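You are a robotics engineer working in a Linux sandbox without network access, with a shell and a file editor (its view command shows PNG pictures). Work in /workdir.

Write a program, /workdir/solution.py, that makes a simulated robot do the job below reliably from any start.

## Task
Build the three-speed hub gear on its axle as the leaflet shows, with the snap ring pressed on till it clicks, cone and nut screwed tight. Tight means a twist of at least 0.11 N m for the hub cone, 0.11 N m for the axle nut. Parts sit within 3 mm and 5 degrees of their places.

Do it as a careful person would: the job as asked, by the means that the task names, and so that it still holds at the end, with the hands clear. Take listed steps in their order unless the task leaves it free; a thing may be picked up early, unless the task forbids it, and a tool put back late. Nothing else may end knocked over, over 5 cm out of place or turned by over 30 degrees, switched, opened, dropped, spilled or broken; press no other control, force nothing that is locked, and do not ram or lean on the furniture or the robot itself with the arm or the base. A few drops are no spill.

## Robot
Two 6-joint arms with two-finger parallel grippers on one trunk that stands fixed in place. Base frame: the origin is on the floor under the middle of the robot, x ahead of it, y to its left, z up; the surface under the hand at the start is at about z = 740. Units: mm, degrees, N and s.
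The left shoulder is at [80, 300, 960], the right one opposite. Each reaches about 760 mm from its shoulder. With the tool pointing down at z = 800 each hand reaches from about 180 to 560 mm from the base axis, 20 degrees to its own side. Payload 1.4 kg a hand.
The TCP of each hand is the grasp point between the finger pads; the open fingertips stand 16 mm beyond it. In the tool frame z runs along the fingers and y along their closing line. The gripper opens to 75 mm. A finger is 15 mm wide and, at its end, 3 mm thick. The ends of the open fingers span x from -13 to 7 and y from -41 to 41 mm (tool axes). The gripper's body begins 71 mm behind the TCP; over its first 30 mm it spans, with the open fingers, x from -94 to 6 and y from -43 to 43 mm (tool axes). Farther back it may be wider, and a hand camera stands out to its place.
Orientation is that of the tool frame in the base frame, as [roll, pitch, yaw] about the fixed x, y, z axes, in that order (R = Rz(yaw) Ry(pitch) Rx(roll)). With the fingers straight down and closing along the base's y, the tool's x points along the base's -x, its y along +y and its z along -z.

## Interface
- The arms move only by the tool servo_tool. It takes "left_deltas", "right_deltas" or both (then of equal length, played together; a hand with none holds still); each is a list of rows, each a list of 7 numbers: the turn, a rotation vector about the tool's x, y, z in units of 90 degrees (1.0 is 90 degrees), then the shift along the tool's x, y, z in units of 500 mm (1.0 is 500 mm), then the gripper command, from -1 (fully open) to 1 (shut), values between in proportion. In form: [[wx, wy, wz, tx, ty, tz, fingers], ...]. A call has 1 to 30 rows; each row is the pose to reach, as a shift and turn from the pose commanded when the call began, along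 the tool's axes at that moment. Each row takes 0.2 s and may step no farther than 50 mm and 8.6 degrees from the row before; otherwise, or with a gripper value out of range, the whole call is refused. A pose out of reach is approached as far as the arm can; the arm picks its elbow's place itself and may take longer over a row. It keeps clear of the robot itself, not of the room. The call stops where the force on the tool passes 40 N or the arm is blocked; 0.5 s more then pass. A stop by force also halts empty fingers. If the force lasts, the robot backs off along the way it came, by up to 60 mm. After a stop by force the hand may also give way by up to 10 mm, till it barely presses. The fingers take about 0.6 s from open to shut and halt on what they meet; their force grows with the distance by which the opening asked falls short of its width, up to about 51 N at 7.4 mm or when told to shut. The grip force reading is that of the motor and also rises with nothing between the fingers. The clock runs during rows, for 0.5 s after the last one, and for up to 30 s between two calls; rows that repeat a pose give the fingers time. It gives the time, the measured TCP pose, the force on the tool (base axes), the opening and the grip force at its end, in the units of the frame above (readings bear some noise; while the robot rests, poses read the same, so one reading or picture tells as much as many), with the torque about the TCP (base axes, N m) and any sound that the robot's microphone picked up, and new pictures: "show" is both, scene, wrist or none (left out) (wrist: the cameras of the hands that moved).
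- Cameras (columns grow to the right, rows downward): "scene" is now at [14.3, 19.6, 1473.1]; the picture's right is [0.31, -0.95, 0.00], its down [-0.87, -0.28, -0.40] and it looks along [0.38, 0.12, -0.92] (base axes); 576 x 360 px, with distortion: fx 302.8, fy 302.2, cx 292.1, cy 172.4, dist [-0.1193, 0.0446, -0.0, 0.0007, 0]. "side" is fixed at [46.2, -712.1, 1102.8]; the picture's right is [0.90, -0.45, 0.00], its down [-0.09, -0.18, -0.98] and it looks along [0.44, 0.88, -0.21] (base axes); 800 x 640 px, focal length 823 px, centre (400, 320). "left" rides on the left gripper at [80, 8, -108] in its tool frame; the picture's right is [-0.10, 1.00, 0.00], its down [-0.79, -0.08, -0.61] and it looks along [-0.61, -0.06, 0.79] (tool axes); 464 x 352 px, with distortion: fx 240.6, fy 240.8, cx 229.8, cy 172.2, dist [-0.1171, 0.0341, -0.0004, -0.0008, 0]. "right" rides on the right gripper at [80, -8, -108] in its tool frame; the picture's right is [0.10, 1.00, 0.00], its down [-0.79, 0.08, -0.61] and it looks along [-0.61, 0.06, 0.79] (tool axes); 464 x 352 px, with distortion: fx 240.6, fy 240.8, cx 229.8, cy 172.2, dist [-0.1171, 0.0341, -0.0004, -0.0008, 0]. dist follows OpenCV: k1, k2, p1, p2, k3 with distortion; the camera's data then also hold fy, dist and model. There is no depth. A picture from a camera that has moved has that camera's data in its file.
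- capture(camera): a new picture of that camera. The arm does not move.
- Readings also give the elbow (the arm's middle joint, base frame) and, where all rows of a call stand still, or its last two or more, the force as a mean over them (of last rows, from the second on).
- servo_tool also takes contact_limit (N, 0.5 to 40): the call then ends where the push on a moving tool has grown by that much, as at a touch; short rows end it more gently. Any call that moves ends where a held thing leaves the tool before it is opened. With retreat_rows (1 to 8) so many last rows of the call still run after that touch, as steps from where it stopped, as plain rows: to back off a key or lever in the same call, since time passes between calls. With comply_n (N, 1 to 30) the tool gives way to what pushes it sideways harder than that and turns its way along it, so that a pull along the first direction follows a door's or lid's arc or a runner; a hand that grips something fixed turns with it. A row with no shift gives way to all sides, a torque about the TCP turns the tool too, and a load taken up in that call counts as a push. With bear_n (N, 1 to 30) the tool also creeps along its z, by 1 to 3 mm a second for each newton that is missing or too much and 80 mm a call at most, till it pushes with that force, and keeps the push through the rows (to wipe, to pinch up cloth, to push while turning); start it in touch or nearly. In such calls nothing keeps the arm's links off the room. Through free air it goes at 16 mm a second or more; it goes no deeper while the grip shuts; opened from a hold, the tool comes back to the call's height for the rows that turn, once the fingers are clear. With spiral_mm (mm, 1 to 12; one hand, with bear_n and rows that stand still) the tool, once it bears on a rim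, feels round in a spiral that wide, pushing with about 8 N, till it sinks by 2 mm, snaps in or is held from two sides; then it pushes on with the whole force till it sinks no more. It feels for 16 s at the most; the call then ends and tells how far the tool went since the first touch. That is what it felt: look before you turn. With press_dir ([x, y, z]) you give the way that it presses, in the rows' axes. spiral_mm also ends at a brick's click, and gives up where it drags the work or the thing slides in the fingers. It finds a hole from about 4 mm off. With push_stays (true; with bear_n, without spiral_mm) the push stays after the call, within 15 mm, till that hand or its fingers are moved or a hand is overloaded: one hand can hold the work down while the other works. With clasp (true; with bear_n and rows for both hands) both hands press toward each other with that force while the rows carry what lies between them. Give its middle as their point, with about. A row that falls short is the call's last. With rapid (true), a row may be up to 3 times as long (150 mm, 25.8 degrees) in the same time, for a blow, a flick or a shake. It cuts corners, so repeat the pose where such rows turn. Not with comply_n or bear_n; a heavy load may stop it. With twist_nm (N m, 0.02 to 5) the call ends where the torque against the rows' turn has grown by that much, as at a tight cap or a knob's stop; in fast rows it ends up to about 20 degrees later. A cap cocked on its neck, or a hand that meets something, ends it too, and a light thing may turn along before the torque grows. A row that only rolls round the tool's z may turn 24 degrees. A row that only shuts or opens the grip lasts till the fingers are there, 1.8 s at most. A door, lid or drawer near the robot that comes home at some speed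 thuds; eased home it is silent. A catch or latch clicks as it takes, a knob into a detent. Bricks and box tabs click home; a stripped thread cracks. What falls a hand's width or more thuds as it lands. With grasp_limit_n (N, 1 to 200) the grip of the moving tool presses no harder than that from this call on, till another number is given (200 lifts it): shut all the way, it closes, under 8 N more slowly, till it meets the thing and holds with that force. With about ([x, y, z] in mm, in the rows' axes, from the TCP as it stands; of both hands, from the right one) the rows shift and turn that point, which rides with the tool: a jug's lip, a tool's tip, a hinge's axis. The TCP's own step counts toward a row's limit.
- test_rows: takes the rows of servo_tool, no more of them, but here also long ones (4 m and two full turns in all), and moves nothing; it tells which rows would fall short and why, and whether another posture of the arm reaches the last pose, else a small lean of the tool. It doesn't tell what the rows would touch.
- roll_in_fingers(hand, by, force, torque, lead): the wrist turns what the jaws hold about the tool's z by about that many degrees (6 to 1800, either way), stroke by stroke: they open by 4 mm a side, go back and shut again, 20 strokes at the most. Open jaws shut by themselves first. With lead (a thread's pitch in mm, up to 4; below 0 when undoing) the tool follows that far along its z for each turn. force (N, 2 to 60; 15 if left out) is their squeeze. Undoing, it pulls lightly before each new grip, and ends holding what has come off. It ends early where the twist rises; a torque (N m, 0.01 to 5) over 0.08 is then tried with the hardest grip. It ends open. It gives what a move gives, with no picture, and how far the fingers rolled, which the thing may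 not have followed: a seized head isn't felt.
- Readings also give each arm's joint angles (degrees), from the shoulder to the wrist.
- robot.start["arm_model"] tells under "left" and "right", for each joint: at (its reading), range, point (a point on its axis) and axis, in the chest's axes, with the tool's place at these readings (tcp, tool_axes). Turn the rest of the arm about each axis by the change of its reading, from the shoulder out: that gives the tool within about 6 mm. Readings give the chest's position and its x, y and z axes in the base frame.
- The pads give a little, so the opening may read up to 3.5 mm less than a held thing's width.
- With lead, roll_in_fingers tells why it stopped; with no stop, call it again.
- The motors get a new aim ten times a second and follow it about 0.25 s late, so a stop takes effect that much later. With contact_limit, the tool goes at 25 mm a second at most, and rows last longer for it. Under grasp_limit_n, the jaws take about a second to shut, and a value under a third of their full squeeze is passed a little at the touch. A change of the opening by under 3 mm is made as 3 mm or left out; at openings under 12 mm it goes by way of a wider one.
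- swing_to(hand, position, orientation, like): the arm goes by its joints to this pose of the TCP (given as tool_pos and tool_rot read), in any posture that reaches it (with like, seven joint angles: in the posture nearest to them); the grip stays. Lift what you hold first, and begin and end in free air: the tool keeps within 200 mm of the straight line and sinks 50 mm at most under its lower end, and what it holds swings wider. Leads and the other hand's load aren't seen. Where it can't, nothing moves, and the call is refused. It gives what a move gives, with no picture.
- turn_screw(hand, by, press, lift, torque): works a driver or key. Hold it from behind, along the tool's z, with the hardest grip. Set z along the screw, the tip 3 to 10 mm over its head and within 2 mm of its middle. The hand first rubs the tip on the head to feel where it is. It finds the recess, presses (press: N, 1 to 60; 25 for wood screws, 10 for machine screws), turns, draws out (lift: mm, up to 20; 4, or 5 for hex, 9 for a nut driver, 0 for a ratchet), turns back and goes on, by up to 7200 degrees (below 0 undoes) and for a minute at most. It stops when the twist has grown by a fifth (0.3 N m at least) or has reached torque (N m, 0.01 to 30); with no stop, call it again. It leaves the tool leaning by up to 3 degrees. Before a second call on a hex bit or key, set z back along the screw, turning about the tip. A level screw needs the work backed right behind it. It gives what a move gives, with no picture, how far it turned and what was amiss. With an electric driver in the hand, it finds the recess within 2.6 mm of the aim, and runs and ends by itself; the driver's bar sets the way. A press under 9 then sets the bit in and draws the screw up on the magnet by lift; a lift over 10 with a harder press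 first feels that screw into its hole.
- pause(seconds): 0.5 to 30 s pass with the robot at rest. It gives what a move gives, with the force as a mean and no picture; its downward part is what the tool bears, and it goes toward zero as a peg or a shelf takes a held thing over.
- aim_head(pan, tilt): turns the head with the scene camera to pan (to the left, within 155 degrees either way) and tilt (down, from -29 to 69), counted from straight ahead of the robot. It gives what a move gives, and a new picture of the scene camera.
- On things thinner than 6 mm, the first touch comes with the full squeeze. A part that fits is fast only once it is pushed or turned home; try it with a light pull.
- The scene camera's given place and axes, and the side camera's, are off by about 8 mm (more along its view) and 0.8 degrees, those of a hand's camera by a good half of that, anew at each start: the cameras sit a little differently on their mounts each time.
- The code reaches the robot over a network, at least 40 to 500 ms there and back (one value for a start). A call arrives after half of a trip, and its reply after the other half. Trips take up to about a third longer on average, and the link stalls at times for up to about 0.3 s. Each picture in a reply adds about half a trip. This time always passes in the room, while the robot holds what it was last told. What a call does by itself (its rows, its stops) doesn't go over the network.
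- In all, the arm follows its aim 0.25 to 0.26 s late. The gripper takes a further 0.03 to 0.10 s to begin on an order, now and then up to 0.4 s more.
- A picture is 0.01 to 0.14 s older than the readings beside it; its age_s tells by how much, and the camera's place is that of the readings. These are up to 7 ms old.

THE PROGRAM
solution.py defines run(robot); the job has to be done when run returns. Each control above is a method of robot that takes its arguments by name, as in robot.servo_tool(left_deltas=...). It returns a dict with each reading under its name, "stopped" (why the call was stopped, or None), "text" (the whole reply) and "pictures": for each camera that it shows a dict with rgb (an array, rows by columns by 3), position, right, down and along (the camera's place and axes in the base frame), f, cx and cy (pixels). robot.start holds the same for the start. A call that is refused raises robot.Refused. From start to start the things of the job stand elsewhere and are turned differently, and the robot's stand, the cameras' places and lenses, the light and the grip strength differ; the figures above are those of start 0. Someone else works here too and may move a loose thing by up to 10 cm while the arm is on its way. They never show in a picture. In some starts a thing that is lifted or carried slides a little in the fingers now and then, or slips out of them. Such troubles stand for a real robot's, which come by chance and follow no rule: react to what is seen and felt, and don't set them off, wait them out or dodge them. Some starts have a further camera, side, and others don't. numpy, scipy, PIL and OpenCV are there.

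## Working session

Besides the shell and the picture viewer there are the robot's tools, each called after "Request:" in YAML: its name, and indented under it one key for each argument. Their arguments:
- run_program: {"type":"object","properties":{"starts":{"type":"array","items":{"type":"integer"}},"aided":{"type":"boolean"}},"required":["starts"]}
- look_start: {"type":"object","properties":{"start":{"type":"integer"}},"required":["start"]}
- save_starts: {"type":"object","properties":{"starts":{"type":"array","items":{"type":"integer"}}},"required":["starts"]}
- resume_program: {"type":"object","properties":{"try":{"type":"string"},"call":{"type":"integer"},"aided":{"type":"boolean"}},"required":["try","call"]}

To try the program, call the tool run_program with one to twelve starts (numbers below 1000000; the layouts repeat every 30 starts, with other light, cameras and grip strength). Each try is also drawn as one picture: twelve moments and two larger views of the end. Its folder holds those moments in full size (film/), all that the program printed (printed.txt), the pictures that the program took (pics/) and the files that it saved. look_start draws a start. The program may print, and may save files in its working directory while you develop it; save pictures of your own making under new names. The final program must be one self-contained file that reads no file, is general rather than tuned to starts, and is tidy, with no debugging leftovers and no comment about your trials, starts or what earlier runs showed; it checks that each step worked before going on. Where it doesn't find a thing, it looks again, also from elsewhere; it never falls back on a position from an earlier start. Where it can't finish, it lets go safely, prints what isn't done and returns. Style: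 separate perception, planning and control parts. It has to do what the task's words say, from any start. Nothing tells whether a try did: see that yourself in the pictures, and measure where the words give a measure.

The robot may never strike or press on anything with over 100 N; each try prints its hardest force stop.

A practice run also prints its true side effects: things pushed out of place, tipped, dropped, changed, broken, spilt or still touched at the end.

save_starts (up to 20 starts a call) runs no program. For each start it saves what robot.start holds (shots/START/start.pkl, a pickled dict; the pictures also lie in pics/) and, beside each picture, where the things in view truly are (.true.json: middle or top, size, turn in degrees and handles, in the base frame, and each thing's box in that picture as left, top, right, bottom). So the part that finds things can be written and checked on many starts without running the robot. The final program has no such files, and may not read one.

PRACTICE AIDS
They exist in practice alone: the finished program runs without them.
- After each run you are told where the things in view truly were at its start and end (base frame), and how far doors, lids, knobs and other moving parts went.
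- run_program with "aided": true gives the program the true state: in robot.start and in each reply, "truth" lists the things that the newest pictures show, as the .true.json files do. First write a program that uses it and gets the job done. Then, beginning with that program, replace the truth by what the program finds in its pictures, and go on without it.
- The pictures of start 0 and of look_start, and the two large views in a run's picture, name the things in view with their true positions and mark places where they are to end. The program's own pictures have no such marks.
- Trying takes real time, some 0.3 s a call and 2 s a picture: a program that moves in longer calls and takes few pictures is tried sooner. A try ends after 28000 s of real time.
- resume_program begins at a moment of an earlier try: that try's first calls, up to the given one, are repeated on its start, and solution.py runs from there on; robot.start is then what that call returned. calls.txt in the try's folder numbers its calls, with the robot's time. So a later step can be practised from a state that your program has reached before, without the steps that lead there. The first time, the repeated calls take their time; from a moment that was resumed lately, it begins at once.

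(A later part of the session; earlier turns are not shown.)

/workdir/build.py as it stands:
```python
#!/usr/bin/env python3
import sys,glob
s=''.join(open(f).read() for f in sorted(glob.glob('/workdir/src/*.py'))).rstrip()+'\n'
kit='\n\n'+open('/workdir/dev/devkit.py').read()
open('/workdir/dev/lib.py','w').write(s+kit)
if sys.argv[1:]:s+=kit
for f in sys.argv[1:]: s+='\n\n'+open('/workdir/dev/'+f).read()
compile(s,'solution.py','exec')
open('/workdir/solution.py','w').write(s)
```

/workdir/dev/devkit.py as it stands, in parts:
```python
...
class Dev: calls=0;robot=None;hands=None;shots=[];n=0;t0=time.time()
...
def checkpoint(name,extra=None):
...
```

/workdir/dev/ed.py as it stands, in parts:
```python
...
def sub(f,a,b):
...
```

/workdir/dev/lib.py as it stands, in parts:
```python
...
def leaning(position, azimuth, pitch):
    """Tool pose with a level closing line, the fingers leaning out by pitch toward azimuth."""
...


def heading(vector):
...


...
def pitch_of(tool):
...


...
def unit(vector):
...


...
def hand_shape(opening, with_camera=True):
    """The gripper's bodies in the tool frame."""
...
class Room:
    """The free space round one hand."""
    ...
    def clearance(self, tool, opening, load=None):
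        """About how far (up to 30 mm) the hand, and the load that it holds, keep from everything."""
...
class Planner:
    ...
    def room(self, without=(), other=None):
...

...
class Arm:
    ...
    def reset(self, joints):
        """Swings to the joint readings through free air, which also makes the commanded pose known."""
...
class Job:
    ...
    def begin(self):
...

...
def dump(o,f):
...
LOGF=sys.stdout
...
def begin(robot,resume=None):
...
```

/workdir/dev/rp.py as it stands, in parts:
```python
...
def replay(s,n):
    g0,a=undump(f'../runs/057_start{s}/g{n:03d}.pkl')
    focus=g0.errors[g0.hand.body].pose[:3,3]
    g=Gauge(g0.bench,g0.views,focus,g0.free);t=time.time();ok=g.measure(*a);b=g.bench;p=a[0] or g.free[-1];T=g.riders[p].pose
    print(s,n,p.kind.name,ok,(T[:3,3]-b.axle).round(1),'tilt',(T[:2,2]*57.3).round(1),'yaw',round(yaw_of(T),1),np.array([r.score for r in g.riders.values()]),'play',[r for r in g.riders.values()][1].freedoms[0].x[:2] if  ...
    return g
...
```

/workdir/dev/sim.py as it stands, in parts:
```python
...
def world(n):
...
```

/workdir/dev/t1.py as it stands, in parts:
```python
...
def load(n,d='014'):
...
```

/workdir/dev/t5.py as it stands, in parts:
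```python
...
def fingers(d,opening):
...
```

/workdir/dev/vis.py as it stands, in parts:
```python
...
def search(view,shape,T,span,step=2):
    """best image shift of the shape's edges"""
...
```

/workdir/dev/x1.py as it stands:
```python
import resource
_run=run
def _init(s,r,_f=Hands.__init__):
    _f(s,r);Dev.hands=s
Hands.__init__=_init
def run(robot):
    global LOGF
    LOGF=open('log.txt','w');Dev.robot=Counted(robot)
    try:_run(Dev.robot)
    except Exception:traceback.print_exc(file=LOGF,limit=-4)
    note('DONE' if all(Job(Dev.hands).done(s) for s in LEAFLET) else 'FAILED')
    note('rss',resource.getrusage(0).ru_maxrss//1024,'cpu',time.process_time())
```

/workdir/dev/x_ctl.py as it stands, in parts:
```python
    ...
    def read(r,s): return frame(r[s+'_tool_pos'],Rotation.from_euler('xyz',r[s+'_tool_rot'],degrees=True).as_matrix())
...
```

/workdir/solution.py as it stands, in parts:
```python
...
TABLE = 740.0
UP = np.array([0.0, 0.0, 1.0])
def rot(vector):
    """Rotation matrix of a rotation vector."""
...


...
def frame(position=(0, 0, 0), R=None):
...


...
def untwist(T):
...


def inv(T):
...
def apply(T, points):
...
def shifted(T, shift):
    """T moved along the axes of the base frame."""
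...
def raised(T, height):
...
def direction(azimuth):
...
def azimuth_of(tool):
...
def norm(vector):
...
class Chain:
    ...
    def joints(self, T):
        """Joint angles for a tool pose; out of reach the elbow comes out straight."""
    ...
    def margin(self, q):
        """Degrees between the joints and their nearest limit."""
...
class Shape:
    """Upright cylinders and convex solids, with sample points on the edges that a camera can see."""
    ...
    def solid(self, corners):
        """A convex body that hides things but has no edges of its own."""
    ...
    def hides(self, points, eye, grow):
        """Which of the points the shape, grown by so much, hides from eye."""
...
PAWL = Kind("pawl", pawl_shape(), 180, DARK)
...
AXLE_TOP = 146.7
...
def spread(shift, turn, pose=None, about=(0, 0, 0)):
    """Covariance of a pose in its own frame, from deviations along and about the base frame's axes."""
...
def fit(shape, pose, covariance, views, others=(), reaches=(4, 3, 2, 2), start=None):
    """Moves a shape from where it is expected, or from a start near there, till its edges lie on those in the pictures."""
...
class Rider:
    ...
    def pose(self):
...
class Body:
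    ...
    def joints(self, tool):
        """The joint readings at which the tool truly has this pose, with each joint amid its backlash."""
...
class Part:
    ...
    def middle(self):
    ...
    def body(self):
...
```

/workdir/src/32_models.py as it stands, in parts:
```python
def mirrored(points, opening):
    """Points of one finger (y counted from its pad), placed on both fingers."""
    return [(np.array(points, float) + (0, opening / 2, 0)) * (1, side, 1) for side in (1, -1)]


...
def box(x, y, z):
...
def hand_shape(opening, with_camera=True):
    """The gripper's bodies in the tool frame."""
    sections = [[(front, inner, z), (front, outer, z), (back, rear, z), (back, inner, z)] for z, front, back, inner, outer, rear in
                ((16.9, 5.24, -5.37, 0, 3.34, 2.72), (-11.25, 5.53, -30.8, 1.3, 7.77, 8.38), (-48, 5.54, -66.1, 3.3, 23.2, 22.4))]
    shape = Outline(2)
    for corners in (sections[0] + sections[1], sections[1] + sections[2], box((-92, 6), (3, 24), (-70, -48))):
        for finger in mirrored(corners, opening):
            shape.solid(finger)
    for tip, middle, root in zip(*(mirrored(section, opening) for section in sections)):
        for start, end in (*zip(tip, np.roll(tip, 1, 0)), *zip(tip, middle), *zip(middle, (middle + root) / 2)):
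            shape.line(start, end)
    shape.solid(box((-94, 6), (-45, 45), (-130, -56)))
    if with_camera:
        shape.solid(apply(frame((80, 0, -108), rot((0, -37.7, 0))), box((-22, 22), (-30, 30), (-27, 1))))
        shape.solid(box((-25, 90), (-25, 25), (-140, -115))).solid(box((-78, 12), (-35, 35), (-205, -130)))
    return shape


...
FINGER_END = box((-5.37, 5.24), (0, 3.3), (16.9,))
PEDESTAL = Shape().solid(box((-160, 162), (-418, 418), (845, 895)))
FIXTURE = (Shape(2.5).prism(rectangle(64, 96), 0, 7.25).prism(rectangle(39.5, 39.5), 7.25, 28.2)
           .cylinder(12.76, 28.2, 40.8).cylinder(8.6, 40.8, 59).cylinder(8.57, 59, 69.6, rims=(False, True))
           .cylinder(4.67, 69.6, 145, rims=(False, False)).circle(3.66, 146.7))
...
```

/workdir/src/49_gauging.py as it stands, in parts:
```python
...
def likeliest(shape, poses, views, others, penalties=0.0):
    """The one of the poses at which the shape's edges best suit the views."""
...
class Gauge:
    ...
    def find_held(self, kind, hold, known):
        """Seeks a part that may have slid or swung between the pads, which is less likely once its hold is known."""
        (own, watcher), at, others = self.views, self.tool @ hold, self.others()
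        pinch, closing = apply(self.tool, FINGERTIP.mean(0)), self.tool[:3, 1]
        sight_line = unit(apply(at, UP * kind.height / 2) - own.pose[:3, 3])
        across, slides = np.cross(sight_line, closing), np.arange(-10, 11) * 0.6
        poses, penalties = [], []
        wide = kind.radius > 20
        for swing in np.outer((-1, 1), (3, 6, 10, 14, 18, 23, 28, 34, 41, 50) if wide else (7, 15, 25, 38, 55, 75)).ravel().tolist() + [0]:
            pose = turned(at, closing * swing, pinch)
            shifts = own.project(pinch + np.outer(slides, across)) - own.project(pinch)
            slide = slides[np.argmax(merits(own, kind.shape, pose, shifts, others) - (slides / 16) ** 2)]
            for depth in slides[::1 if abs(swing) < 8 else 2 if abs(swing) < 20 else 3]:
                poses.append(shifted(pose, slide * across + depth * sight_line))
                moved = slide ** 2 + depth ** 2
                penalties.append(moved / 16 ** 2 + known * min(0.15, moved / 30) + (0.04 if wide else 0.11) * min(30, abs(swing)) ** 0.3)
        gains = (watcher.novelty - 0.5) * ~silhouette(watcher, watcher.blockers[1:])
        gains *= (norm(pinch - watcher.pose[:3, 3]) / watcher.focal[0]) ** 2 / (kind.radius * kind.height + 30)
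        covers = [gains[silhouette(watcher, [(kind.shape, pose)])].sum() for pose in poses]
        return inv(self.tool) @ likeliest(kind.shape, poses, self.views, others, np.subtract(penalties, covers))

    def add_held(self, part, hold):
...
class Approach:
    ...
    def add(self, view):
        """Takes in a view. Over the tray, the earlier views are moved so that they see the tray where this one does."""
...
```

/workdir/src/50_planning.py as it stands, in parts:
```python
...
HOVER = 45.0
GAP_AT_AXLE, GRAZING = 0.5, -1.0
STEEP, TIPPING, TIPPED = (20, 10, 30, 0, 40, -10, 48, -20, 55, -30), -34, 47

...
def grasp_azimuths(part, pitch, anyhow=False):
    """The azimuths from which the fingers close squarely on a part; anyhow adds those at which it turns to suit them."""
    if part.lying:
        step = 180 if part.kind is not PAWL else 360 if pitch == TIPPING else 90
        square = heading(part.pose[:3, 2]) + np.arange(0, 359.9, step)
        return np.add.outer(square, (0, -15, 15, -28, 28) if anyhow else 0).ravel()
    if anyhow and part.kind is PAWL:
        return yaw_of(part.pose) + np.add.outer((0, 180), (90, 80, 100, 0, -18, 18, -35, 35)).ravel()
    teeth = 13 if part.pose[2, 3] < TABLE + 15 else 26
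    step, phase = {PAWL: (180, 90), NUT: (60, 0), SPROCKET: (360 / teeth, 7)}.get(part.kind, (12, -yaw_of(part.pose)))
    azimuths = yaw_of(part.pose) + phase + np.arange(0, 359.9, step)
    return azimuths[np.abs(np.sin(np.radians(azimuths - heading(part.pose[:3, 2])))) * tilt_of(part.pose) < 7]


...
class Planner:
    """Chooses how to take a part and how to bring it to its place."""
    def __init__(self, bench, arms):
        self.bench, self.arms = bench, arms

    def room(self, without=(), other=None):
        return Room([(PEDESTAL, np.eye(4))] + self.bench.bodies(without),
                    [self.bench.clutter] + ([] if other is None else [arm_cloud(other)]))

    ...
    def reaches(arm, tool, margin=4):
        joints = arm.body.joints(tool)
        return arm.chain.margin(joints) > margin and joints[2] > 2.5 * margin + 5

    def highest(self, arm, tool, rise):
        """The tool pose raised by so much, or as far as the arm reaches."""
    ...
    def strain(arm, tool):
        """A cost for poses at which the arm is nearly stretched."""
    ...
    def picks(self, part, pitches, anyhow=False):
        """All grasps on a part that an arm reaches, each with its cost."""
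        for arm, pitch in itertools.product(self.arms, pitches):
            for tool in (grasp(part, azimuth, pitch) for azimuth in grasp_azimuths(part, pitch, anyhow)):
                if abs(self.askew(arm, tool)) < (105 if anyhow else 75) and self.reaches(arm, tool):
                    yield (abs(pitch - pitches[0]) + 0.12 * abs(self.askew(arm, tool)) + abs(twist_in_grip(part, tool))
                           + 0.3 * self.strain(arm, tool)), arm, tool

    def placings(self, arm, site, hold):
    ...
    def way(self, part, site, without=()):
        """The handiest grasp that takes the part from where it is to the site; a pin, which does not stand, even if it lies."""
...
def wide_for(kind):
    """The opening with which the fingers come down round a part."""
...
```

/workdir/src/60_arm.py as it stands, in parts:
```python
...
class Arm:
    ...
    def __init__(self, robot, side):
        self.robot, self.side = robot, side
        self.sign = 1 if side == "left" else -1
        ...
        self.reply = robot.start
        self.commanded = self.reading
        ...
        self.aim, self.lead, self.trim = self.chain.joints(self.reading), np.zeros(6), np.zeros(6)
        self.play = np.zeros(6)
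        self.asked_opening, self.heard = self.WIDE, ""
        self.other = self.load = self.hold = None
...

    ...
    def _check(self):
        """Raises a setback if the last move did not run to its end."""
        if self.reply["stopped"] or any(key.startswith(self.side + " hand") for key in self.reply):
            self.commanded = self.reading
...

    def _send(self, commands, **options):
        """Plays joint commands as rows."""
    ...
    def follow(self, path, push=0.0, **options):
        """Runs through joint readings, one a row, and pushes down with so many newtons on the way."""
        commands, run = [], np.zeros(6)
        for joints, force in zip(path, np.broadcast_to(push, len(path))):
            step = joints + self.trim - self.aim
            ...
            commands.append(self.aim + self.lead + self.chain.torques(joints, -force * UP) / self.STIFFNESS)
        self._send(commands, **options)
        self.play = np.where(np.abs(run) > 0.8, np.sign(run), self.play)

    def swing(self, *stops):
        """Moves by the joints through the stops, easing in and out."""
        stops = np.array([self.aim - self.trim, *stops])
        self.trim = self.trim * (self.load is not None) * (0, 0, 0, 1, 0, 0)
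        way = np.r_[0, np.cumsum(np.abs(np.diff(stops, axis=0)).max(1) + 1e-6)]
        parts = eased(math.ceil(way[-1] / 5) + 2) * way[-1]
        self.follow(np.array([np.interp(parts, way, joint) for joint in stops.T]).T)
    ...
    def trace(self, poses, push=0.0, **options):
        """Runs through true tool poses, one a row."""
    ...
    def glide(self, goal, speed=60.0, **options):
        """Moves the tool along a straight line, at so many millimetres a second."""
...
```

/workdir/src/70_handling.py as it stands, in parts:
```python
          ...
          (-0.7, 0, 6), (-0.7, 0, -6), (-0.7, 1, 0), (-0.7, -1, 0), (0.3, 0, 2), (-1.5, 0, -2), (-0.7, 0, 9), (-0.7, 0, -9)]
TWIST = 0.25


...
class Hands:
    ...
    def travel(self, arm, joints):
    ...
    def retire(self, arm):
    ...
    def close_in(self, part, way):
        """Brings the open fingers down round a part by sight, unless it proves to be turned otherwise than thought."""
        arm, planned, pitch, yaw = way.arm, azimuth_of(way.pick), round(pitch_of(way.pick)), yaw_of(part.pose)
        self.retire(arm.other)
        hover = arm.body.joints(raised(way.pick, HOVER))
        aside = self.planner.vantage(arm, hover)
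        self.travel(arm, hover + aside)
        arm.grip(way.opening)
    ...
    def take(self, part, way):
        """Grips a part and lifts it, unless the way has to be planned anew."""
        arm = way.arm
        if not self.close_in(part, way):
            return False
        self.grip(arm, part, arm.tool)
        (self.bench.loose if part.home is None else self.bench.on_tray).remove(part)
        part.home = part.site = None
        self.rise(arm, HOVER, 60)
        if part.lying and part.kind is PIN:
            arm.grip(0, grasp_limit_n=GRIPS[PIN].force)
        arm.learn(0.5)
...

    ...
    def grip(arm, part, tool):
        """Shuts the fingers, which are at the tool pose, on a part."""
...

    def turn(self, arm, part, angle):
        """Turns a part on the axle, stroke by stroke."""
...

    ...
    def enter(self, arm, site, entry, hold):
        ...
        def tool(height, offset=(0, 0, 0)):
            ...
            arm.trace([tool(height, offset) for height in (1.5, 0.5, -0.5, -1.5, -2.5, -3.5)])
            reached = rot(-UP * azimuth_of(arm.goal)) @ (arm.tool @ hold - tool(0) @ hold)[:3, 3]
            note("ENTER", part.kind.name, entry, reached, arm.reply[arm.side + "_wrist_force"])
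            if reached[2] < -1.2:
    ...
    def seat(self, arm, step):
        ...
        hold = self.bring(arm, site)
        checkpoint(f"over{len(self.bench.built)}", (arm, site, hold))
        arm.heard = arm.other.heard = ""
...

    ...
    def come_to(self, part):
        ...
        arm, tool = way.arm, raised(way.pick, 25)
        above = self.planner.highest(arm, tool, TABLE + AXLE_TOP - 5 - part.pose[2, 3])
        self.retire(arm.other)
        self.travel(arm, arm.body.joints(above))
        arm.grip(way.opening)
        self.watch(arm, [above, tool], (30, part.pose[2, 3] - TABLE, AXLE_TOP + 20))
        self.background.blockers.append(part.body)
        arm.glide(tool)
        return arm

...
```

View /workdir/pics/a.png

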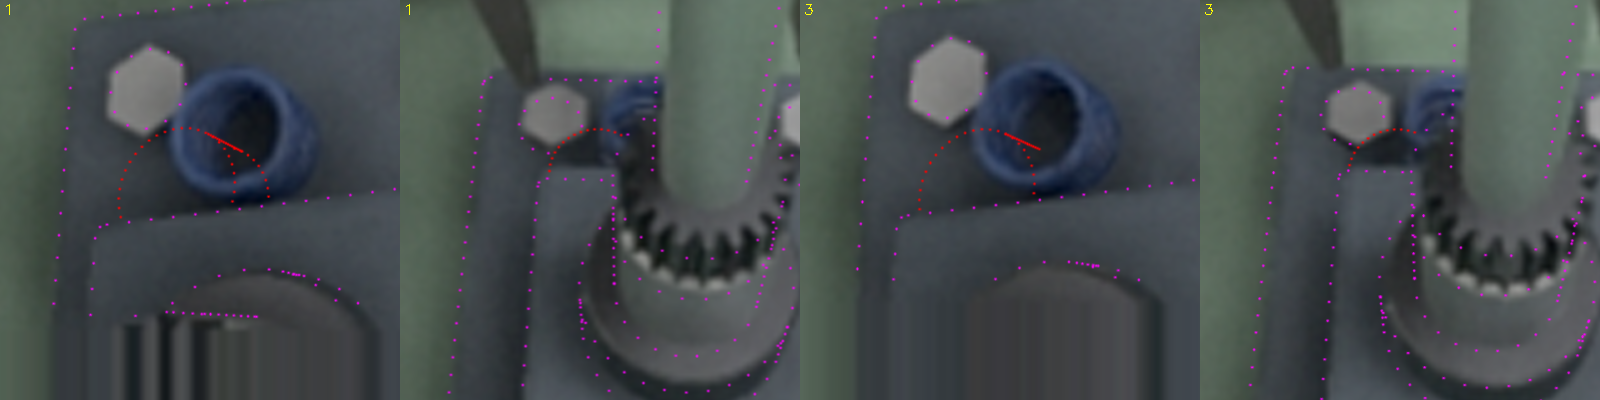

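```bash
cd /workdir; grep -n "^def \|^class \|    def " src/40_vision.py src/47_finding.py src/42_colour.py src/10_geometry.py; awk '/^def fit\(/,/^def match|^def merits/' src/40_vision.py | head -40; awk '/^def seek_resting/,/^$/' src/47_finding.py src/40_vision.py
```

```text
src/40_vision.py:5:class View:
src/40_vision.py:8:    def __init__(self, picture, pose, blockers=()):
src/40_vision.py:19:    def image(self):
src/40_vision.py:24:    def slopes(self):
src/40_vision.py:28:    def contrast(self):
src/40_vision.py:32:    def clear(self):
src/40_vision.py:36:    def attend(self, earlier, bodies):
src/40_vision.py:44:    def pixels(self, points):
src/40_vision.py:54:    def project(self, points):
src/40_vision.py:57:    def on_level(self, pixels, z):
src/40_vision.py:64:    def inside(self, pixels, border=3):
src/40_vision.py:67:    def sees(self, points, others, owner=None):
src/40_vision.py:75:    def edges(self, shape, pose, others=()):
src/40_vision.py:90:    def seek(self, pixels, normals, reach):
src/40_vision.py:106:    def gradients(self, pose, points, normals):
src/40_vision.py:116:def sample(image, pixels):
src/40_vision.py:125:def spread(shift, turn, pose=None, about=(0, 0, 0)):
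src/40_vision.py:134:def solve_edges(rows, prior, state, reach):
src/40_vision.py:145:def fit(shape, pose, covariance, views, others=(), reaches=(4, 3, 2, 2), start=None):
src/40_vision.py:166:class Freedom:
src/40_vision.py:169:    def __init__(self, pose, covariance):
src/40_vision.py:173:    def motion(self):
src/40_vision.py:176:    def effect(self, pose):
src/40_vision.py:183:class Rider:
src/40_vision.py:186:    def __init__(self, shape, pose, *freedoms, screens=True):
src/40_vision.py:191:    def pose(self):
src/40_vision.py:195:def adjust(views, errors, riders, reaches=(5, 4, 3, 2, 2)):
src/40_vision.py:222:def merits(view, shape, pose, shifts, others=(), full=None):
src/40_vision.py:236:def match(view, shape, pose, span, others=(), step=1.5, cost=0.0):
src/40_vision.py:244:def seek_resting(shape, poses, views, doubt, others):
src/40_vision.py:253:def by_marks(kind, pose, views, others=(), span=180, marks=None):
src/40_vision.py:280:def circular(values, window):
src/40_vision.py:285:def slid(view, pose, shift, point=(0, 0, 0)):
src/47_finding.py:5:def enclosing(points):
src/47_finding.py:11:def sight(view, shape, pose, doubt, others=()):
src/47_finding.py:23:def is_steel_blue(contrast):
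src/47_finding.py:27:def is_wood(contrast):
src/47_finding.py:31:def find_fixture(views):
src/47_finding.py:49:class Grid:
src/47_finding.py:56:    def votes(cls, views, masks, z):
src/47_finding.py:70:    def points(cls, pixels):
src/47_finding.py:74:def find_tray(views, shape):
src/47_finding.py:91:def calibrate_on(calibration, views, landmark, shape, doubts, least):
src/47_finding.py:107:def calibrate(bodies, views):
src/47_finding.py:122:def refine(calibration, views):
src/42_colour.py:1:def tints(rgb):
src/42_colour.py:7:def contrast_to_bench(rgb):
src/42_colour.py:20:def stands_out(contrast):
src/42_colour.py:26:def silhouette(view, things, grow=0):
src/42_colour.py:38:def blobs(mask, least):
src/10_geometry.py:9:def rot(vector):
src/10_geometry.py:14:def rotvec(R):
src/10_geometry.py:23:def frame(position=(0, 0, 0), R=None):
src/10_geometry.py:31:def twist(x):
src/10_geometry.py:36:def untwist(T):
src/10_geometry.py:40:def inv(T):
src/10_geometry.py:44:def apply(T, points):
src/10_geometry.py:48:def shifted(T, shift):
src/10_geometry.py:53:def raised(T, height):
src/10_geometry.py:57:def turned(T, vector, about):
src/10_geometry.py:62:def between(A, B, part):
src/10_geometry.py:68:def upright(position, yaw=0.0):
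src/10_geometry.py:72:def leaning(position, azimuth, pitch):
src/10_geometry.py:77:def heading(vector):
src/10_geometry.py:81:def direction(azimuth):
src/10_geometry.py:85:def yaw_of(T):
src/10_geometry.py:89:def tilt_of(T):
src/10_geometry.py:93:def azimuth_of(tool):
src/10_geometry.py:97:def pitch_of(tool):
src/10_geometry.py:101:def wrap(angle, period=360.0):
src/10_geometry.py:105:def norm(vector):
src/10_geometry.py:109:def unit(vector):
src/10_geometry.py:113:def ngon(radius, corners, phase=0.0, centre=(0, 0)):
src/10_geometry.py:118:def rectangle(length, width, centre=(0, 0), yaw=0.0):
def fit(shape, pose, covariance, views, others=(), reaches=(4, 3, 2, 2), start=None):
    """Moves a shape from where it is expected, or from a start near there, till its edges lie on those in the pictures."""
    x = np.r_[np.zeros(6) if start is None else untwist(inv(pose) @ start), np.zeros(2 * len(views))]
    prior = block_diag(np.linalg.inv(covariance), *[np.eye(2) / view.slack ** 2 for view in views])
    for reach in reaches:
        at, rows = pose @ twist(x), []
        for view, shift in zip(views, np.arange(len(x))[6:].reshape(-1, 2)):
            points, pixels, normals, weights = view.edges(shape, at, others)
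            if len(points):
                offsets, distinct = view.seek(pixels + x[shift], normals, reach)
                J = np.zeros((len(points), len(x)))
                J[:, :6], J[:, shift] = view.gradients(at, points, normals), normals
                rows.append(np.c_[offsets, weights, distinct, J])
        if sum(map(len, rows)) < 6:
            return Fit(pose, 0.0, 0.0, np.zeros((6, 6)))
        rows = np.concatenate(rows)
        step, information, agree = solve_edges(rows, prior, x, reach)
        x += step
    return Fit(pose @ twist(x), float(agree @ rows[:, 1] / rows[:, 1].sum()), float(rows[:, 1].sum()), information[:6, :6])


class Freedom:
    """An unknown small motion, with its covariance in a given frame."""

    def __init__(self, pose, covariance):
        self.pose, self.covariance, self.x = pose, covariance, np.zeros(6)

    @property
    def motion(self):
        return self.pose @ twist(self.x) @ inv(self.pose)

    def effect(self, pose):
        """How a pose that rides along moves, in its own frame, with this motion."""
        T = inv(pose) @ self.pose
        R = T[:3, :3]
        return np.block([[R, np.radians(np.cross(T[:3, 3], R.T).T)], [np.zeros((3, 3)), R]])


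class Rider:
    """A shape whose pose depends on unknown motions."""
def seek_resting(shape, poses, views, doubt, others):
    """The one of the poses that, slid along its level by doubt at most, best suits the views."""
    spans = [doubt * view.focal[0] / norm(poses[0][:3, 3] - view.pose[:3, 3]) for view in views]
    matches = [[match(view, shape, pose, span, others) for view, span in zip(views, spans)] for pose in poses]
    best = np.argmax([sum(merit for _, merit in one) for one in matches])
    places = [slid(view, poses[best], shift) for view, (shift, _) in zip(views, matches[best])]
    return np.average(places, 0, [merit ** 4 + 1e-9 for _, merit in matches[best]])
```

```bash
cd /workdir/dev; cat > /tmp/e.py <<'E'
from ed import *
# 1 plate wiggle
sub('70_handling.py','''            reached = rot(-UP * azimuth_of(arm.goal)) @ (arm.tool @ hold - tool(0) @ hold)[:3, 3]
''','''            if site.step.period == 120 and entry < AXLE_TOP and (arm.tool @ hold - tool(0) @ hold)[2, 3] > -2.7:
                arm.trace([tool(-3.5, np.add(offset, (0, 0, turn))) for turn in WIGGLE])
            reached = rot(-UP * azimuth_of(arm.goal)) @ (arm.tool @ hold - tool(0) @ hold)[:3, 3]
''')
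sub('70_handling.py','''TWIST = 0.25
''','''WIGGLE = (2, 4, 6, 8, 8, 6, 4, 2, 0, -2, -4, -6, -8, -8, -6, -4, -2, 0, 2, 3, 1, 0, 0)
TWIST = 0.25
''')
# 2 find_held
sub('49_gauging.py','''        return inv(self.tool) @ likeliest(kind.shape, poses, self.views, others, np.subtract(penalties, covers))
''','''        finalists = [likeliest(kind.shape, poses[first:], self.views, others, np.subtract(penalties, covers)[first:]) for first in (-len(slides), 0)]
        if finalists[0] is not finalists[1]:
            scores = [fit(kind.shape, pose, spread(0.7, 2), self.views, others, (2, 2)).score for pose in finalists]
            return inv(self.tool) @ finalists[int(scores[1] > scores[0] - 0.1)]
        return inv(self.tool) @ finalists[0]
''')
# 3 pawl grip
sub('50_planning.py','(90, 80, 100, 0, -18, 18, -35, 35)','(98, 106, 0, -18, 18, -35, 35)')
sub('50_planning.py','{PAWL: (180, 90),','{PAWL: (180, 98),')
# 4 hover_over
sub('70_handling.py','''    def turn(self, arm, part, angle):''','''    def hover_over(self, arm, tool, rise, opening):
        """Brings a hand so far over a pose at the axle, or as far as it reaches; it opens before the axle comes between its fingers."""
        above = self.planner.highest(arm, tool, rise)
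        self.retire(arm.other)
        self.travel(arm, arm.body.joints(shifted(raised(above, 10), direction(azimuth_of(above)) * -50)))
        arm.grip(opening)
        arm.glide(above)
        return above

    def turn(self, arm, part, angle):''')
sub('70_handling.py','''        self.retire(arm.other)
        self.travel(arm, arm.body.joints(self.planner.highest(arm, tool(start), AXLE_TOP + TABLE - part.pose[2, 3])))
        arm.grip(wide_for(part.kind))
''','''        self.hover_over(arm, tool(start), AXLE_TOP + TABLE - part.pose[2, 3], wide_for(part.kind))
''')
sub('70_handling.py','''        above = self.planner.highest(arm, tool, TABLE + AXLE_TOP - 5 - part.pose[2, 3])
        self.retire(arm.other)
        self.travel(arm, arm.body.joints(above))
        arm.grip(way.opening)
''','''        above = self.hover_over(arm, tool, TABLE + AXLE_TOP - 5 - part.pose[2, 3], way.opening)
''')
sub('70_handling.py','''        self.retire(arm.other)
        self.travel(arm, arm.body.joints(raised(tool(high), 30)))
''','''        self.hover_over(arm, tool(high), 30, wide_for(part.kind))
''')
sub('70_handling.py','''        self.background.blockers.append(part.body)
        arm.grip(wide_for(part.kind))
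        arm.glide(tool(high), 30)''','''        self.background.blockers.append(part.body)
        arm.glide(tool(high), 30)''')
# 5 body
sub('32_models.py','''PEDESTAL = Shape().solid(box((-160, 162), (-418, 418), (845, 895)))
''','''PEDESTAL = Shape().solid(box((-160, 162), (-418, 418), (845, 895)))
KEEP_OUT = Shape().solid(box((0, 180), (-436, 436), (827, 913))), np.eye(4)
''')
s=open('../src/50_planning.py').read().replace('[(PEDESTAL, np.eye(4))]','[KEEP_OUT]');open('../src/50_planning.py','w').write(s)
sub('60_arm.py','''        self._send(commands, **options)
        self.play =''','''        try:
            self._send(commands, **options)
        except Setback:
            if self.fell_short:
                self.barred.append(self.aim)
                self._send([*commands[:np.argmin(np.abs(commands - self.aim).max(1))][::-1], start])
                self.aim = start
            raise
        self.play =''')
sub('60_arm.py','''        commands, run = [], np.zeros(6)
''','''        commands, run, start = [], np.zeros(6), self.aim
''')
sub('60_arm.py','''        """Runs through joint readings, one a row, and pushes down with so many newtons on the way."""''','''        """Runs through joint readings, one a row, and pushes down with so many newtons; it turns back where the way is barred."""''')
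sub('60_arm.py','''        if self.reply["stopped"] or any(key.startswith(self.side + " hand") for key in self.reply):''','''        if self.reply["stopped"] or self.fell_short:''')
sub('60_arm.py','''    @property
    def clicked(self):''','''    @property
    def fell_short(self):
        return any(key.startswith(self.side + " hand") for key in self.reply)

    @property
    def clicked(self):''')
sub('60_arm.py','''        self.play = np.zeros(6)
''','''        self.play, self.barred = np.zeros(6), []
''')
sub('50_planning.py','''        return arm.chain.margin(joints) > margin and joints[2] > 2.5 * margin + 5
''','''        return arm.chain.margin(joints) > margin and joints[2] > 2.5 * margin + 5 and all(np.abs(joints - one).max() > 2.5 * margin for one in arm.barred)
''')
# 6
sub('50_planning.py','(20, 10, 30, 0, 40, -10, 48, -20, 55, -30)','(20, 10, 30, 0, 38, -10, 42, 45, 48, -20, 52, -30)')
# 7
sub('50_planning.py','''        self.bench, self.arms = bench, arms
''','''        self.bench, self.arms, self.tried = bench, arms, []
''')
sub('50_planning.py','''                           + 0.3 * self.strain(arm, tool)), arm, tool
''','''                           + 0.3 * self.strain(arm, tool) + 25 * self.drawbacks(part, tool)), arm, tool

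    def drawbacks(self, part, tool):
        """Counts the like grasps that were tried in vain, and the heights of the hand at which the stack hides the part."""
        count = sum(norm(untwist(inv(tool) @ one)) < 20 for one in self.tried)
        if 15 < norm((part.middle - self.bench.axle)[:2]) < 100:
            for eye in apply(tool, CAMERA) + np.outer((0, HOVER), UP):
                count += any(one.kind.shape.hides(apply(inv(one.pose), part.middle[None]), apply(inv(one.pose), eye), 3)[0] for one in self.bench.built)
        return count
''')
sub('32_models.py','''frame((80, 0, -108), rot''','''frame(CAMERA, rot''')
sub('32_models.py','''def mirrored(''','''CAMERA = (80, 0, -108)


def mirrored(''')
sub('70_handling.py','''        arm = way.arm
        if not self.close_in(part, way):
            return False
        self.grip(arm, part, arm.tool)
''','''        arm = way.arm
        try:
            if not self.close_in(part, way):
                return False
            self.grip(arm, part, arm.tool)
        except Setback:
            self.planner.tried.append(way.pick)
            raise
''')
sub('70_handling.py','checkpoint(f"over{len(self.bench.built)}"','checkpoint(f"over{len(self.bench.built)}_{Dev.calls}"')
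add('dev/devkit.py','''Arm.barred=[];Planner.tried=[]
''')
sub('dev/rp.py',"f'../runs/057_start{s}/g{n:03d}.pkl'","f'../runs/{s}/g{n:03d}.pkl'")
E
PYTHONPATH=. python /tmp/e.py; cd ..; head -8 src/32_models.py; ./build.py x1.py; cd dev; python lint.py ../solution.py; export OMP_NUM_THREADS=1; python rp.py 061_start131:64 061_start98:114 061_start118:67 061_start116:56,58 2>&1 | cut -c1-150; PYTHONPATH=.:$PYTHONPATH python /tmp/t21b.py 8 28 9 3 27
```

```text
CAMERA = (80, 0, -108)


def mirrored(points, opening):
    """Points of one finger (y counted from its pad), placed on both fingers."""
    return [(np.array(points, float) + (0, opening / 2, 0)) * (1, side, 1) for side in (1, -1)]


undefined set()
unused ['persistent_id', 'reducer_override', 'persistent_load']
self-calls []
061_start131 64 cage plate True [-0.8  0.3 74.6] tilt [-0.4  0.4] yaw 14.4 [0.63 0.64 0.81] play [-0.04 -0.01] [np.float64(133.2)] 1.2
061_start98 114 cage plate True [ 0.8 -0.3 76.3] tilt [-3.8  0.3] yaw 37.1 [0.75 0.66 0.84] play [-0.01 -0.01] [np.float64(-83.1)] 1.2
061_start118 67 cage plate True [ 0.4 -0.3 76.7] tilt [-0.2  0.2] yaw 8.7 [0.59 0.63 0.81] play [-0.01  0.02] [np.float64(9.6)] 1.3
061_start116 56 cage plate True [ -0.4  -0.1 142.6] tilt [ 0.2 -0.1] yaw 31.1 [0.68 0.65 0.82] play [-0.01 -0.04] [np.float64(-88.8)] 1.2
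061_start116 58 cage plate True [ 0.3  0.2 76.8] tilt [0.2 0.1] yaw 31.6 [0.63 0.63 0.84] play [0.03 0.  ] [np.float64(-87.9)] 1.1
ring False [ 265. -308.  760.] 0 153 right 20 72 -> 20 14
8 [ 454. -340.] [] ['d:ring', 'FAIL:pawl[ 139. -460.]', 'FAIL:pawl[ 197. -424.]'] 8
28 [408.  31.] ['spring:30'] ['e:spring', 'FAIL:pawl[ 214. -344.]'] 20
pawl False [684. -83. 747.] 0 164 right 42 19 -> 42 44
9 [509.  29.] [] ['d:pawl'] 7
pinion False [219. 151. 745.] 0 -156 right 48 -204 -> 48 49
pawl False [ 233. -291.  747.] 0 -24 right -20 82 -> -20 -224
3 [408. -70.] [] ['d:pinion', 'd:pawl'] 11
pawl False [522.   9. 747.] 0 49 right 20 49 -> 20 16
27 [408.  80.] ['ring:63'] ['FAIL:pinion[204. 142.]', 'd:pawl'] 11
```

```bash
cd /workdir; cat > dev/x2.py <<'E'
def run(robot):
    h=begin(robot);rng=np.random.default_rng(0);out=[]
    for arm in h.arms:arm.reset(arm.rest)
    arm=h.arms[1];room=Room([(PEDESTAL,np.eye(4))])
    while len(out)<260:
        p=(rng.uniform(110,290),rng.uniform(-540,160),TABLE+rng.uniform(15,90))
        t=leaning(p,heading(p-arm.chain.base)+rng.uniform(-105,105),rng.uniform(-35,48));q=arm.chain.joints(t)
        if arm.chain.margin(q)<4 or q[2]<15 or not -3<room.clearance(t,30)<29:continue
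        qs=[np.r_[q[0],arm.rest[1:]]]
        far=shifted(t,direction(heading(p-arm.chain.base))*0+np.array([110,-60*(p[1]<-400),0]))
        poses=[arm.chain.tool(qs[0]),raised(far,60),far,t]
        if any(arm.chain.margin(arm.chain.joints(x))<2 or arm.chain.joints(x)[2]<8 for x in poses):continue
        rows=[]
        for x in poses:s=untwist(inv(arm.commanded)@x);rows.append([*(s[3:]/90).tolist(),*(s[:3]/500).tolist(),0.2])
        try:r=robot.test_rows(right_deltas=rows)
        except robot.Refused as e:r={'text':'REF '+str(e)}
        out.append((poses,r['text']))
        if len(out)<4:print(r.keys(),r['text'],file=LOGF)
    pickle.dump(out,open('probe.pkl','wb'))
E
./build.py x2.py
```

```text
(no output)
```

Request:
run_program:
  starts: [0]

```text
start 0: the program ran to its end; ended at 64 s after 262 calls; force stops 0; side effects: none; picture: runs/063_start0/film.png
truly, at the start (base frame, mm): planet cage middle [369.0, 134.0, 749.0], turned -79.0 degrees; pinion pin middle [384.0, -37.0, 764.0], turned -88.0 degrees; planet pinion middle [455.0, 141.0, 745.0], turned 22.0 degrees; pinion pin middle [385.0, -77.0, 764.0], turned -88.0 degrees; planet pinion middle [498.0, 298.0, 745.0], turned 144.0 degrees; pinion pin middle [387.0, -117.0, 764.0], turned -88.0 degrees; planet pinion middle [307.0, 232.0, 745.0], turned 96.0 degrees; cage plate middle [441.0, -50.0, 762.0], turned -48.0 degrees; sliding clutch middle [444.0, 341.0, 749.0], turned 67.0 degrees; gear ring middle [308.0, 426.0, 760.0], turned -89.0 degrees; clutch spring middle [626.0, -198.0, 749.0], turned -124.0 degrees; pawl middle [251.0, -50.0, 747.0], turned -121.0 degrees; pawl middle [488.0, 14.0, 742.0], turned 155.0 degrees; ball ring middle [590.0, 136.0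, 750.0], turned -142.0 degrees; sprocket driver middle [613.0, 18.0, 754.0], turned 65.0 degrees; sprocket middle [464.0, -134.0, 762.0], turned -78.0 degrees
truly, at the end (base frame, mm): planet cage middle [369.0, 134.0, 749.0], turned -79.0 degrees; pinion pin middle [384.0, -37.0, 764.0], turned -88.0 degrees; planet pinion middle [455.0, 141.0, 745.0], turned 22.0 degrees; pinion pin middle [385.0, -77.0, 764.0], turned -88.0 degrees; planet pinion middle [498.0, 298.0, 745.0], turned 144.0 degrees; pinion pin middle [387.0, -117.0, 764.0], turned -88.0 degrees; planet pinion middle [307.0, 232.0, 745.0], turned 96.0 degrees; cage plate middle [441.0, -50.0, 762.0], turned -48.0 degrees; sliding clutch middle [444.0, 341.0, 749.0], turned 67.0 degrees; gear ring middle [308.0, 426.0, 760.0], turned -89.0 degrees; clutch spring middle [626.0, -198.0, 749.0], turned -124.0 degrees; pawl middle [251.0, -50.0, 747.0], turned -121.0 degrees; pawl middle [488.0, 14.0, 742.0], turned 155.0 degrees; ball ring middle [590.0, 136.0, 750.0], turned -142.0 degrees; sprocket driver middle [613.0, 18.0, 754.0], turned 65.0 degrees; sprocket middle [464.0, -134.0, 762.0], turned -78.0 degrees
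```

```bash
cd /workdir; d=$(ls -d runs/063*); cut -c1-500 $d/log.txt | head; python - <<E
import pickle,collections,re
o=pickle.load(open('$d/probe.pkl','rb'))
for k,v in collections.Counter(re.sub(r'[\d.]+ (mm|deg)','N',t)[:230] for p,t in o).most_common(6):print(v,k)
E
```

```text
dict_keys(['stopped', 'text', 'every row is in reach', 'pictures']) every row is in reach
dict_keys(['stopped', 'text', 'every row is in reach', 'pictures']) every row is in reach
dict_keys(['stopped', 'text', 'right hand would fall short', 'pictures']) right hand would fall short: row 4 (row 4: the arm would meet the robot's body; short by 18.0 mm and 0.0 degrees; no clear posture reaches the last pose from here)
202 every row is in reach
20 right hand would fall short: row 4 (row 4: the arm would meet the robot's body; short by N and Nrees; no clear posture reaches the last pose from here)
1 right hand would fall short: row 4 (row 4: the arm would meet the robot's body; short by N and Nrees; no clear posture reaches the last pose from here; it does with the tool turned by [12.0, 7.0, 5.0] degrees about the base axes)
1 right hand would fall short: row 4 (row 4: the arm would meet the robot's body; short by N and Nrees; no clear posture reaches the last pose from here; it does with the tool turned by [0.0, 14.0, 5.0] degrees about the base axes)
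1 right hand would fall short: row 4 (row 4: the arm would meet the robot's body; short by N and Nrees; no clear posture reaches the last pose from here; it does with the tool turned by [-4.0, 14.0, 2.0] degrees about the base axes)
1 right hand would fall short: row 4 (row 4: the arm would meet the robot's body; short by N and Nrees; no clear posture reaches the last pose from here; it does with the tool turned by [3.0, 14.0, -3.0] degrees about the base axes)
```

```bash
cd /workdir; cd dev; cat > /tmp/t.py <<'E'
from sim import *
import re
o=pickle.load(open('../runs/063_start0/probe.pkl','rb'));room=Room([(PEDESTAL,np.eye(4))]);h=world(0);arm=h.arms[1]
H=hand_shape(30);cl=H.cloud
def dist(t):
    P=apply(t,cl);d=np.linalg.norm(np.maximum(np.abs(P-(1,0,870))-(161,418,25),0),axis=1);i=d.argmin();return d[i],cl[i].round(),P[i].round()
ok=[];bad=[]
for poses,txt in o:
    t=poses[3]
    if txt.startswith('every'):ok.append((*dist(t),round(room.clearance(t,30))))
    elif 'row 4 (row 4' in txt and 'short: row 4' in txt:
        s=float(re.search(r'short by ([\d.]+)',txt)[1]);tt=shifted(t,unit((poses[2]-t)[:3,3])*s);bad.append((*dist(tt),s,round(pitch_of(t)),round(azimuth_of(t))))
    else:print(txt[:100])
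print('OK closest');[print(round(x[0],1),*x[1:]) for x in sorted(ok,key=lambda x:x[0])[:14]]
print('BAD');[print(round(x[0],1),*x[1:]) for x in sorted(bad,key=lambda x:-x[0])[::2]]
E
PYTHONPATH=.:$PYTHONPATH OMP_NUM_THREADS=1 python /tmp/t.py | cut -c1-110
```

```text
OK closest
0.0 [ 103.  -30. -106.] [ 162. -397.  881.] -2
0.0 [ 97. -25. -94.] [ 155. -397.  895.] -2
0.0 [ 113.  -30. -115.] [ 161. -299.  886.] 1
0.0 [ -94.   45. -130.] [161. -63. 886.] 2
0.2 [  66.  -30. -118.] [ 162. -418.  886.] -2
0.8 [ 97.   6. -94.] [ 160. -168.  896.] -2
0.9 [ 114.  -30. -116.] [ 163. -103.  892.] 1
1.0 [ 97. -25. -94.] [ 102. -139.  896.] -2
1.2 [ 110.   30. -119.] [ 163. -209.  846.] -2
1.5 [-94.  45. -81.] [163.  65. 895.] 1
1.5 [ 97. -25. -94.] [121. -75. 896.] -1
2.3 [ 109.   30. -110.] [ 164. -268.  893.] 0
2.5 [ 97. -25. -94.] [ 125. -275.  897.] -1
2.6 [ 114.   30. -116.] [165. -81. 887.] 3
BAD
39.3 [  6. -45. -56.] [ 141. -457.  865.] 79.0 -26 -126
37.0 [  6.  45. -87.] [ 167. -455.  845.] 61.0 -2 5
33.4 [  6. -21. -24.] [ 190. -166.  826.] 25.0 -32 -5
31.9 [ -10.   45. -100.] [ 180. -444.  862.] 19.0 14 33
30.3 [  6. -45. -89.] [ 190. -430.  871.] 23.0 26 -115
29.6 [-30. -45. -89.] [ 185. -437.  872.] 19.0 10 -130
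27.6 [  6. -45. -56.] [ 133. -446.  860.] 42.0 -12 -132
26.2 [  6. -45. -56.] [ 179. -438.  864.] 29.0 -22 -135
23.6 [  6. -45. -56.] [ 175. -438.  874.] 14.0 -24 -148
22.4 [   6.   45. -130.] [ 184. -288.  895.] 17.0 18 88
20.9 [  79.   30. -143.] [ 168. -166.  825.] 36.0 37 11
20.2 [-94.  45. -74.] [ 182. -212.  846.] 15.0 8 -256
19.4 [ 97.  30. -94.] [ 180. -381.  902.] 11.0 -11 76
18.3 [   6.   45. -130.] [ 180. -107.  887.] 9.0 40 89
18.2 [   6.   45. -130.] [180.  79. 888.] 14.0 29 87
18.1 [-94.  45. -56.] [180.  91. 855.] 17.0 28 -257
17.8 [-94.  45. -56.] [180. 136. 859.] 8.0 28 -254
17.5 [   6.  -45. -124.] [ 158. -435.  899.] 16.0 10 -122
17.0 [ -94.   45. -130.] [179. -75. 890.] 16.0 0 -248
16.4 [ 97. -25. -94.] [ 152. -358.  911.] 32.0 -8 -76
15.6 [ 97. -25. -94.] [ 131. -226.  911.] 14.0 -28 -15
14.3 [-94.  45. -56.] [176. -67. 843.] 5.0 12 -224
13.8 [ 97.  30. -94.] [ 161. -123.  909.] 9.0 -33 54
13.1 [  6.  45. -56.] [ 175. -407.  857.] 18.0 -15 41
10.8 [  6. -36. -51.] [ 171. -424.  870.] 11.0 -2 -32
9.2 [  6. -45. -56.] [ 171. -298.  869.] 5.0 -6 -25
8.3 [-94. -45. -59.] [ 170. -414.  881.] 7.0 28 -115
6.1 [  30.   25. -122.] [ 166. -422.  895.] 5.0 7 39
3.7 [-94.  45. -56.] [ 166. -154.  886.] 9.0 32 -246
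```

```bash
cd /workdir; grep -n "lying\|LYING\|laid(\|settled(\|resting_poses\|wide_for\|loose_for\|width_in\|GRIPS\[" src/*.py | cut -c1-210; sed -n 1,14p src/00_head.py; sed -n 60,100p src/10_geometry.py
```

```text
src/34_parts.py:92:LYING = {PAWL: 2.5, SPRING: 7.0, PIN: 2.5, PINION: 7.8}
src/48_survey.py:27:    def lying(self):
src/48_survey.py:31:def laid(kind, spot, azimuth):
src/48_survey.py:33:    return upright(spot, azimuth + 90) @ frame(UP * LYING[kind], rot((90, 0, 0))) @ frame(-UP * kind.height / 2)
src/48_survey.py:36:def settled(kind, pose):
src/48_survey.py:39:    return upright(spot, yaw_of(pose)) if tilt_of(pose) < 45 else laid(kind, spot, heading(pose[:3, 2]))
src/48_survey.py:42:def resting_poses(kind, spot):
src/48_survey.py:45:    return poses + [laid(kind, spot, azimuth) for azimuth in np.arange(0, 180, 22.5) if kind in LYING]
src/48_survey.py:133:    poses = resting_poses(kind, spot)
src/48_survey.py:159:        for pose in resting_poses(kind, spot)[kind is PIN:] * (len(near) > 1):
src/48_survey.py:185:            note("stock", part.kind.name, score, part.middle, part.lying, yaw_of(part.pose))
src/48_survey.py:285:            part.pose = settled(part.kind, pose)
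src/48_survey.py:305:            if home is None or part.lying or self.misses(part) > 1:
src/49_gauging.py:163:        turns = np.arange(0, 180, 12) if part.lying else np.arange(0, kind.period if kind.period and not kind.marks else 1, 7 if kind.flat else 12)
src/49_gauging.py:170:        return [pose] + [turned(pose, UP * 180, apply(pose, UP * kind.height / 2))] * (part.lying and kind is PAWL), (10, 10, 1.5), others
src/50_planning.py:20:    point = part.pose[:3, 3] + UP * max(GRIPS[kind].tip, 0.8 if part.pose[2, 3] < TABLE + 15 else -9)
src/50_planning.py:21:    if part.lying:
src/50_planning.py:22:        toward_top = max(kind.height / 10, GRIPS[kind].tip - kind.height / 2)
src/50_planning.py:23:        point = part.middle + direction(azimuth) * toward_top * (pitch == TIPPING) - UP * min(LYING[kind] + 0.3, 5)
src/50_planning.py:30:    if part.lying:
src/50_planning.py:44:    if part.lying:
src/50_planning.py:51:    turn = wrap(azimuth_of(tool) - heading(part.pose[:3, 2])) if part.lying and part.kind is not PAWL else twist_in_grip(part, tool)
src/50_planning.py:56:def width_in(kind, hold):
src/50_planning.py:58:    return (12, 5, 14)[np.argmax(np.abs(hold[1, :3]))] if kind is PAWL else GRIPS[kind].width
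src/50_planning.py:171:        return self.leeway(arm, room, tool, loose_for(step.kind), rise) > gap
src/50_planning.py:187:        if part.lying and part.kind is not PIN or self.bench.may_lean(part):
src/50_planning.py:191:        for cost, arm, pick in self.picks(part, [TIPPING] if part.lying else pitches_for(part.kind)):
src/50_planning.py:194:            if self.leeway(arm, room, pick, wide_for(part.kind), HOVER) > 5 and self.seats(arm, room, site.step, place):
src/50_planning.py:195:                return Way(arm, pick, place, wide_for(part.kind))
src/50_planning.py:212:                if self.leeway(arm, room, tool, wide_for(part.kind), HOVER) > 3:
src/50_planning.py:213:                    yield tool, Part(part.kind, settled(part.kind, tool @ hold))
src/50_planning.py:217:        tight, wide = [], wide_for(part.kind)
src/50_planning.py:235:            if moved.lying and (moved.kind is not PIN or site is None):
src/50_planning.py:242:        for pitches in ([TIPPING], STEEP)[not part.lying or part.kind is PIN:]:
src/50_planning.py:284:                return self.leeway(arm, room, self.on_axle(part, azimuth, pitch), wide_for(part.kind), 30) > GAP_AT_AXLE
src/50_planning.py:376:    best = GRIPS[kind].pitch
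src/50_planning.py:380:def loose_for(kind):
src/50_planning.py:382:    return max(13, GRIPS[kind].width + 7)
src/50_planning.py:385:def wide_for(kind):
src/50_planning.py:387:    return min(Arm.WIDE, GRIPS[kind].width + 16)
src/70_handling.py:106:            if (np.abs(miss) < np.array([2.2, 1.8, 5 if part.lying else 1.1]) + 0.4 * max(0, attempt - 2)).all():
src/70_handling.py:112:            if attempt > 1 and miss[2] < 2.5 and not part.lying:
src/70_handling.py:130:        if part.lying and part.kind is PIN:
src/70_handling.py:131:            arm.grip(0, grasp_limit_n=GRIPS[PIN].force)
src/70_handling.py:139:        arm.grip(0, grasp_limit_n=14 if part.lying else GRIPS[part.kind].force)
src/70_handling.py:140:        note("gripped", arm.opening, width_in(part.kind, arm.hold))
src/70_handling.py:141:        if not -3.6 < arm.opening - width_in(part.kind, arm.hold) < 2.5:
src/70_handling.py:158:        part.pose = settled(part.kind, arm.tool @ arm.hold)
src/70_handling.py:204:        grip = GRIPS[part.kind]
src/70_handling.py:211:        self.hover_over(arm, tool(start), AXLE_TOP + TABLE - part.pose[2, 3], wide_for(part.kind))
src/70_handling.py:222:            arm.grip(wide_for(part.kind))
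src/70_handling.py:330:        arm.grip(loose_for(arm.load.kind))
src/70_handling.py:343:        parts = sorted((part for part in self.bench.on_tray + self.bench.loose if part.kind is step.kind), key=lambda part: part.lying)
src/70_handling.py:446:            tool = raised(grasp(part, azimuth_of(arm.goal), pitch_of(arm.goal)), part.kind.height - GRIPS[part.kind].tip) @ inv(error)
src/70_handling.py:463:        if not -3.6 < arm.opening - GRIPS[part.kind].width < 3.2:
src/70_handling.py:473:        arm.grip(wide_for(part.kind))
src/70_handling.py:481:        self.hover_over(arm, tool(high), 30, wide_for(part.kind))
"""Builds the three-speed hub gear on its axle."""

import collections
import contextlib
import functools
import itertools
import math

import cv2
import numpy as np
from scipy.linalg import block_diag
from scipy.spatial import ConvexHull, cKDTree
from scipy.spatial.transform import Rotation



def between(A, B, part):
    """The pose that lies the given part of the way from A to B."""
    R = A[:3, :3] @ rot(rotvec(A[:3, :3].T @ B[:3, :3]) * part)
    return frame(A[:3, 3] + (B[:3, 3] - A[:3, 3]) * part, R)


def upright(position, yaw=0.0):
    return frame(position, rot(UP * yaw))


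def leaning(position, azimuth, pitch):
    """Tool pose with a level closing line, the fingers leaning out by pitch toward azimuth."""
    return frame(position, rot(UP * azimuth) @ rot((0, -pitch, 0)) @ np.diag([-1.0, 1.0, -1.0]))


def heading(vector):
    return np.degrees(np.arctan2(vector[1], vector[0]))


def direction(azimuth):
    return rot(UP * azimuth)[:, 0]


def yaw_of(T):
    return np.degrees(np.arctan2(T[1, 0] - T[0, 1], T[0, 0] + T[1, 1]))


def tilt_of(T):
    return np.degrees(np.arccos(np.clip(T[2, 2], -1, 1)))


def azimuth_of(tool):
    return heading(tool[:3, 1]) - 90


def pitch_of(tool):
    return np.degrees(np.arctan2(tool[:3, 2] @ direction(azimuth_of(tool)), -tool[2, 2]))
```

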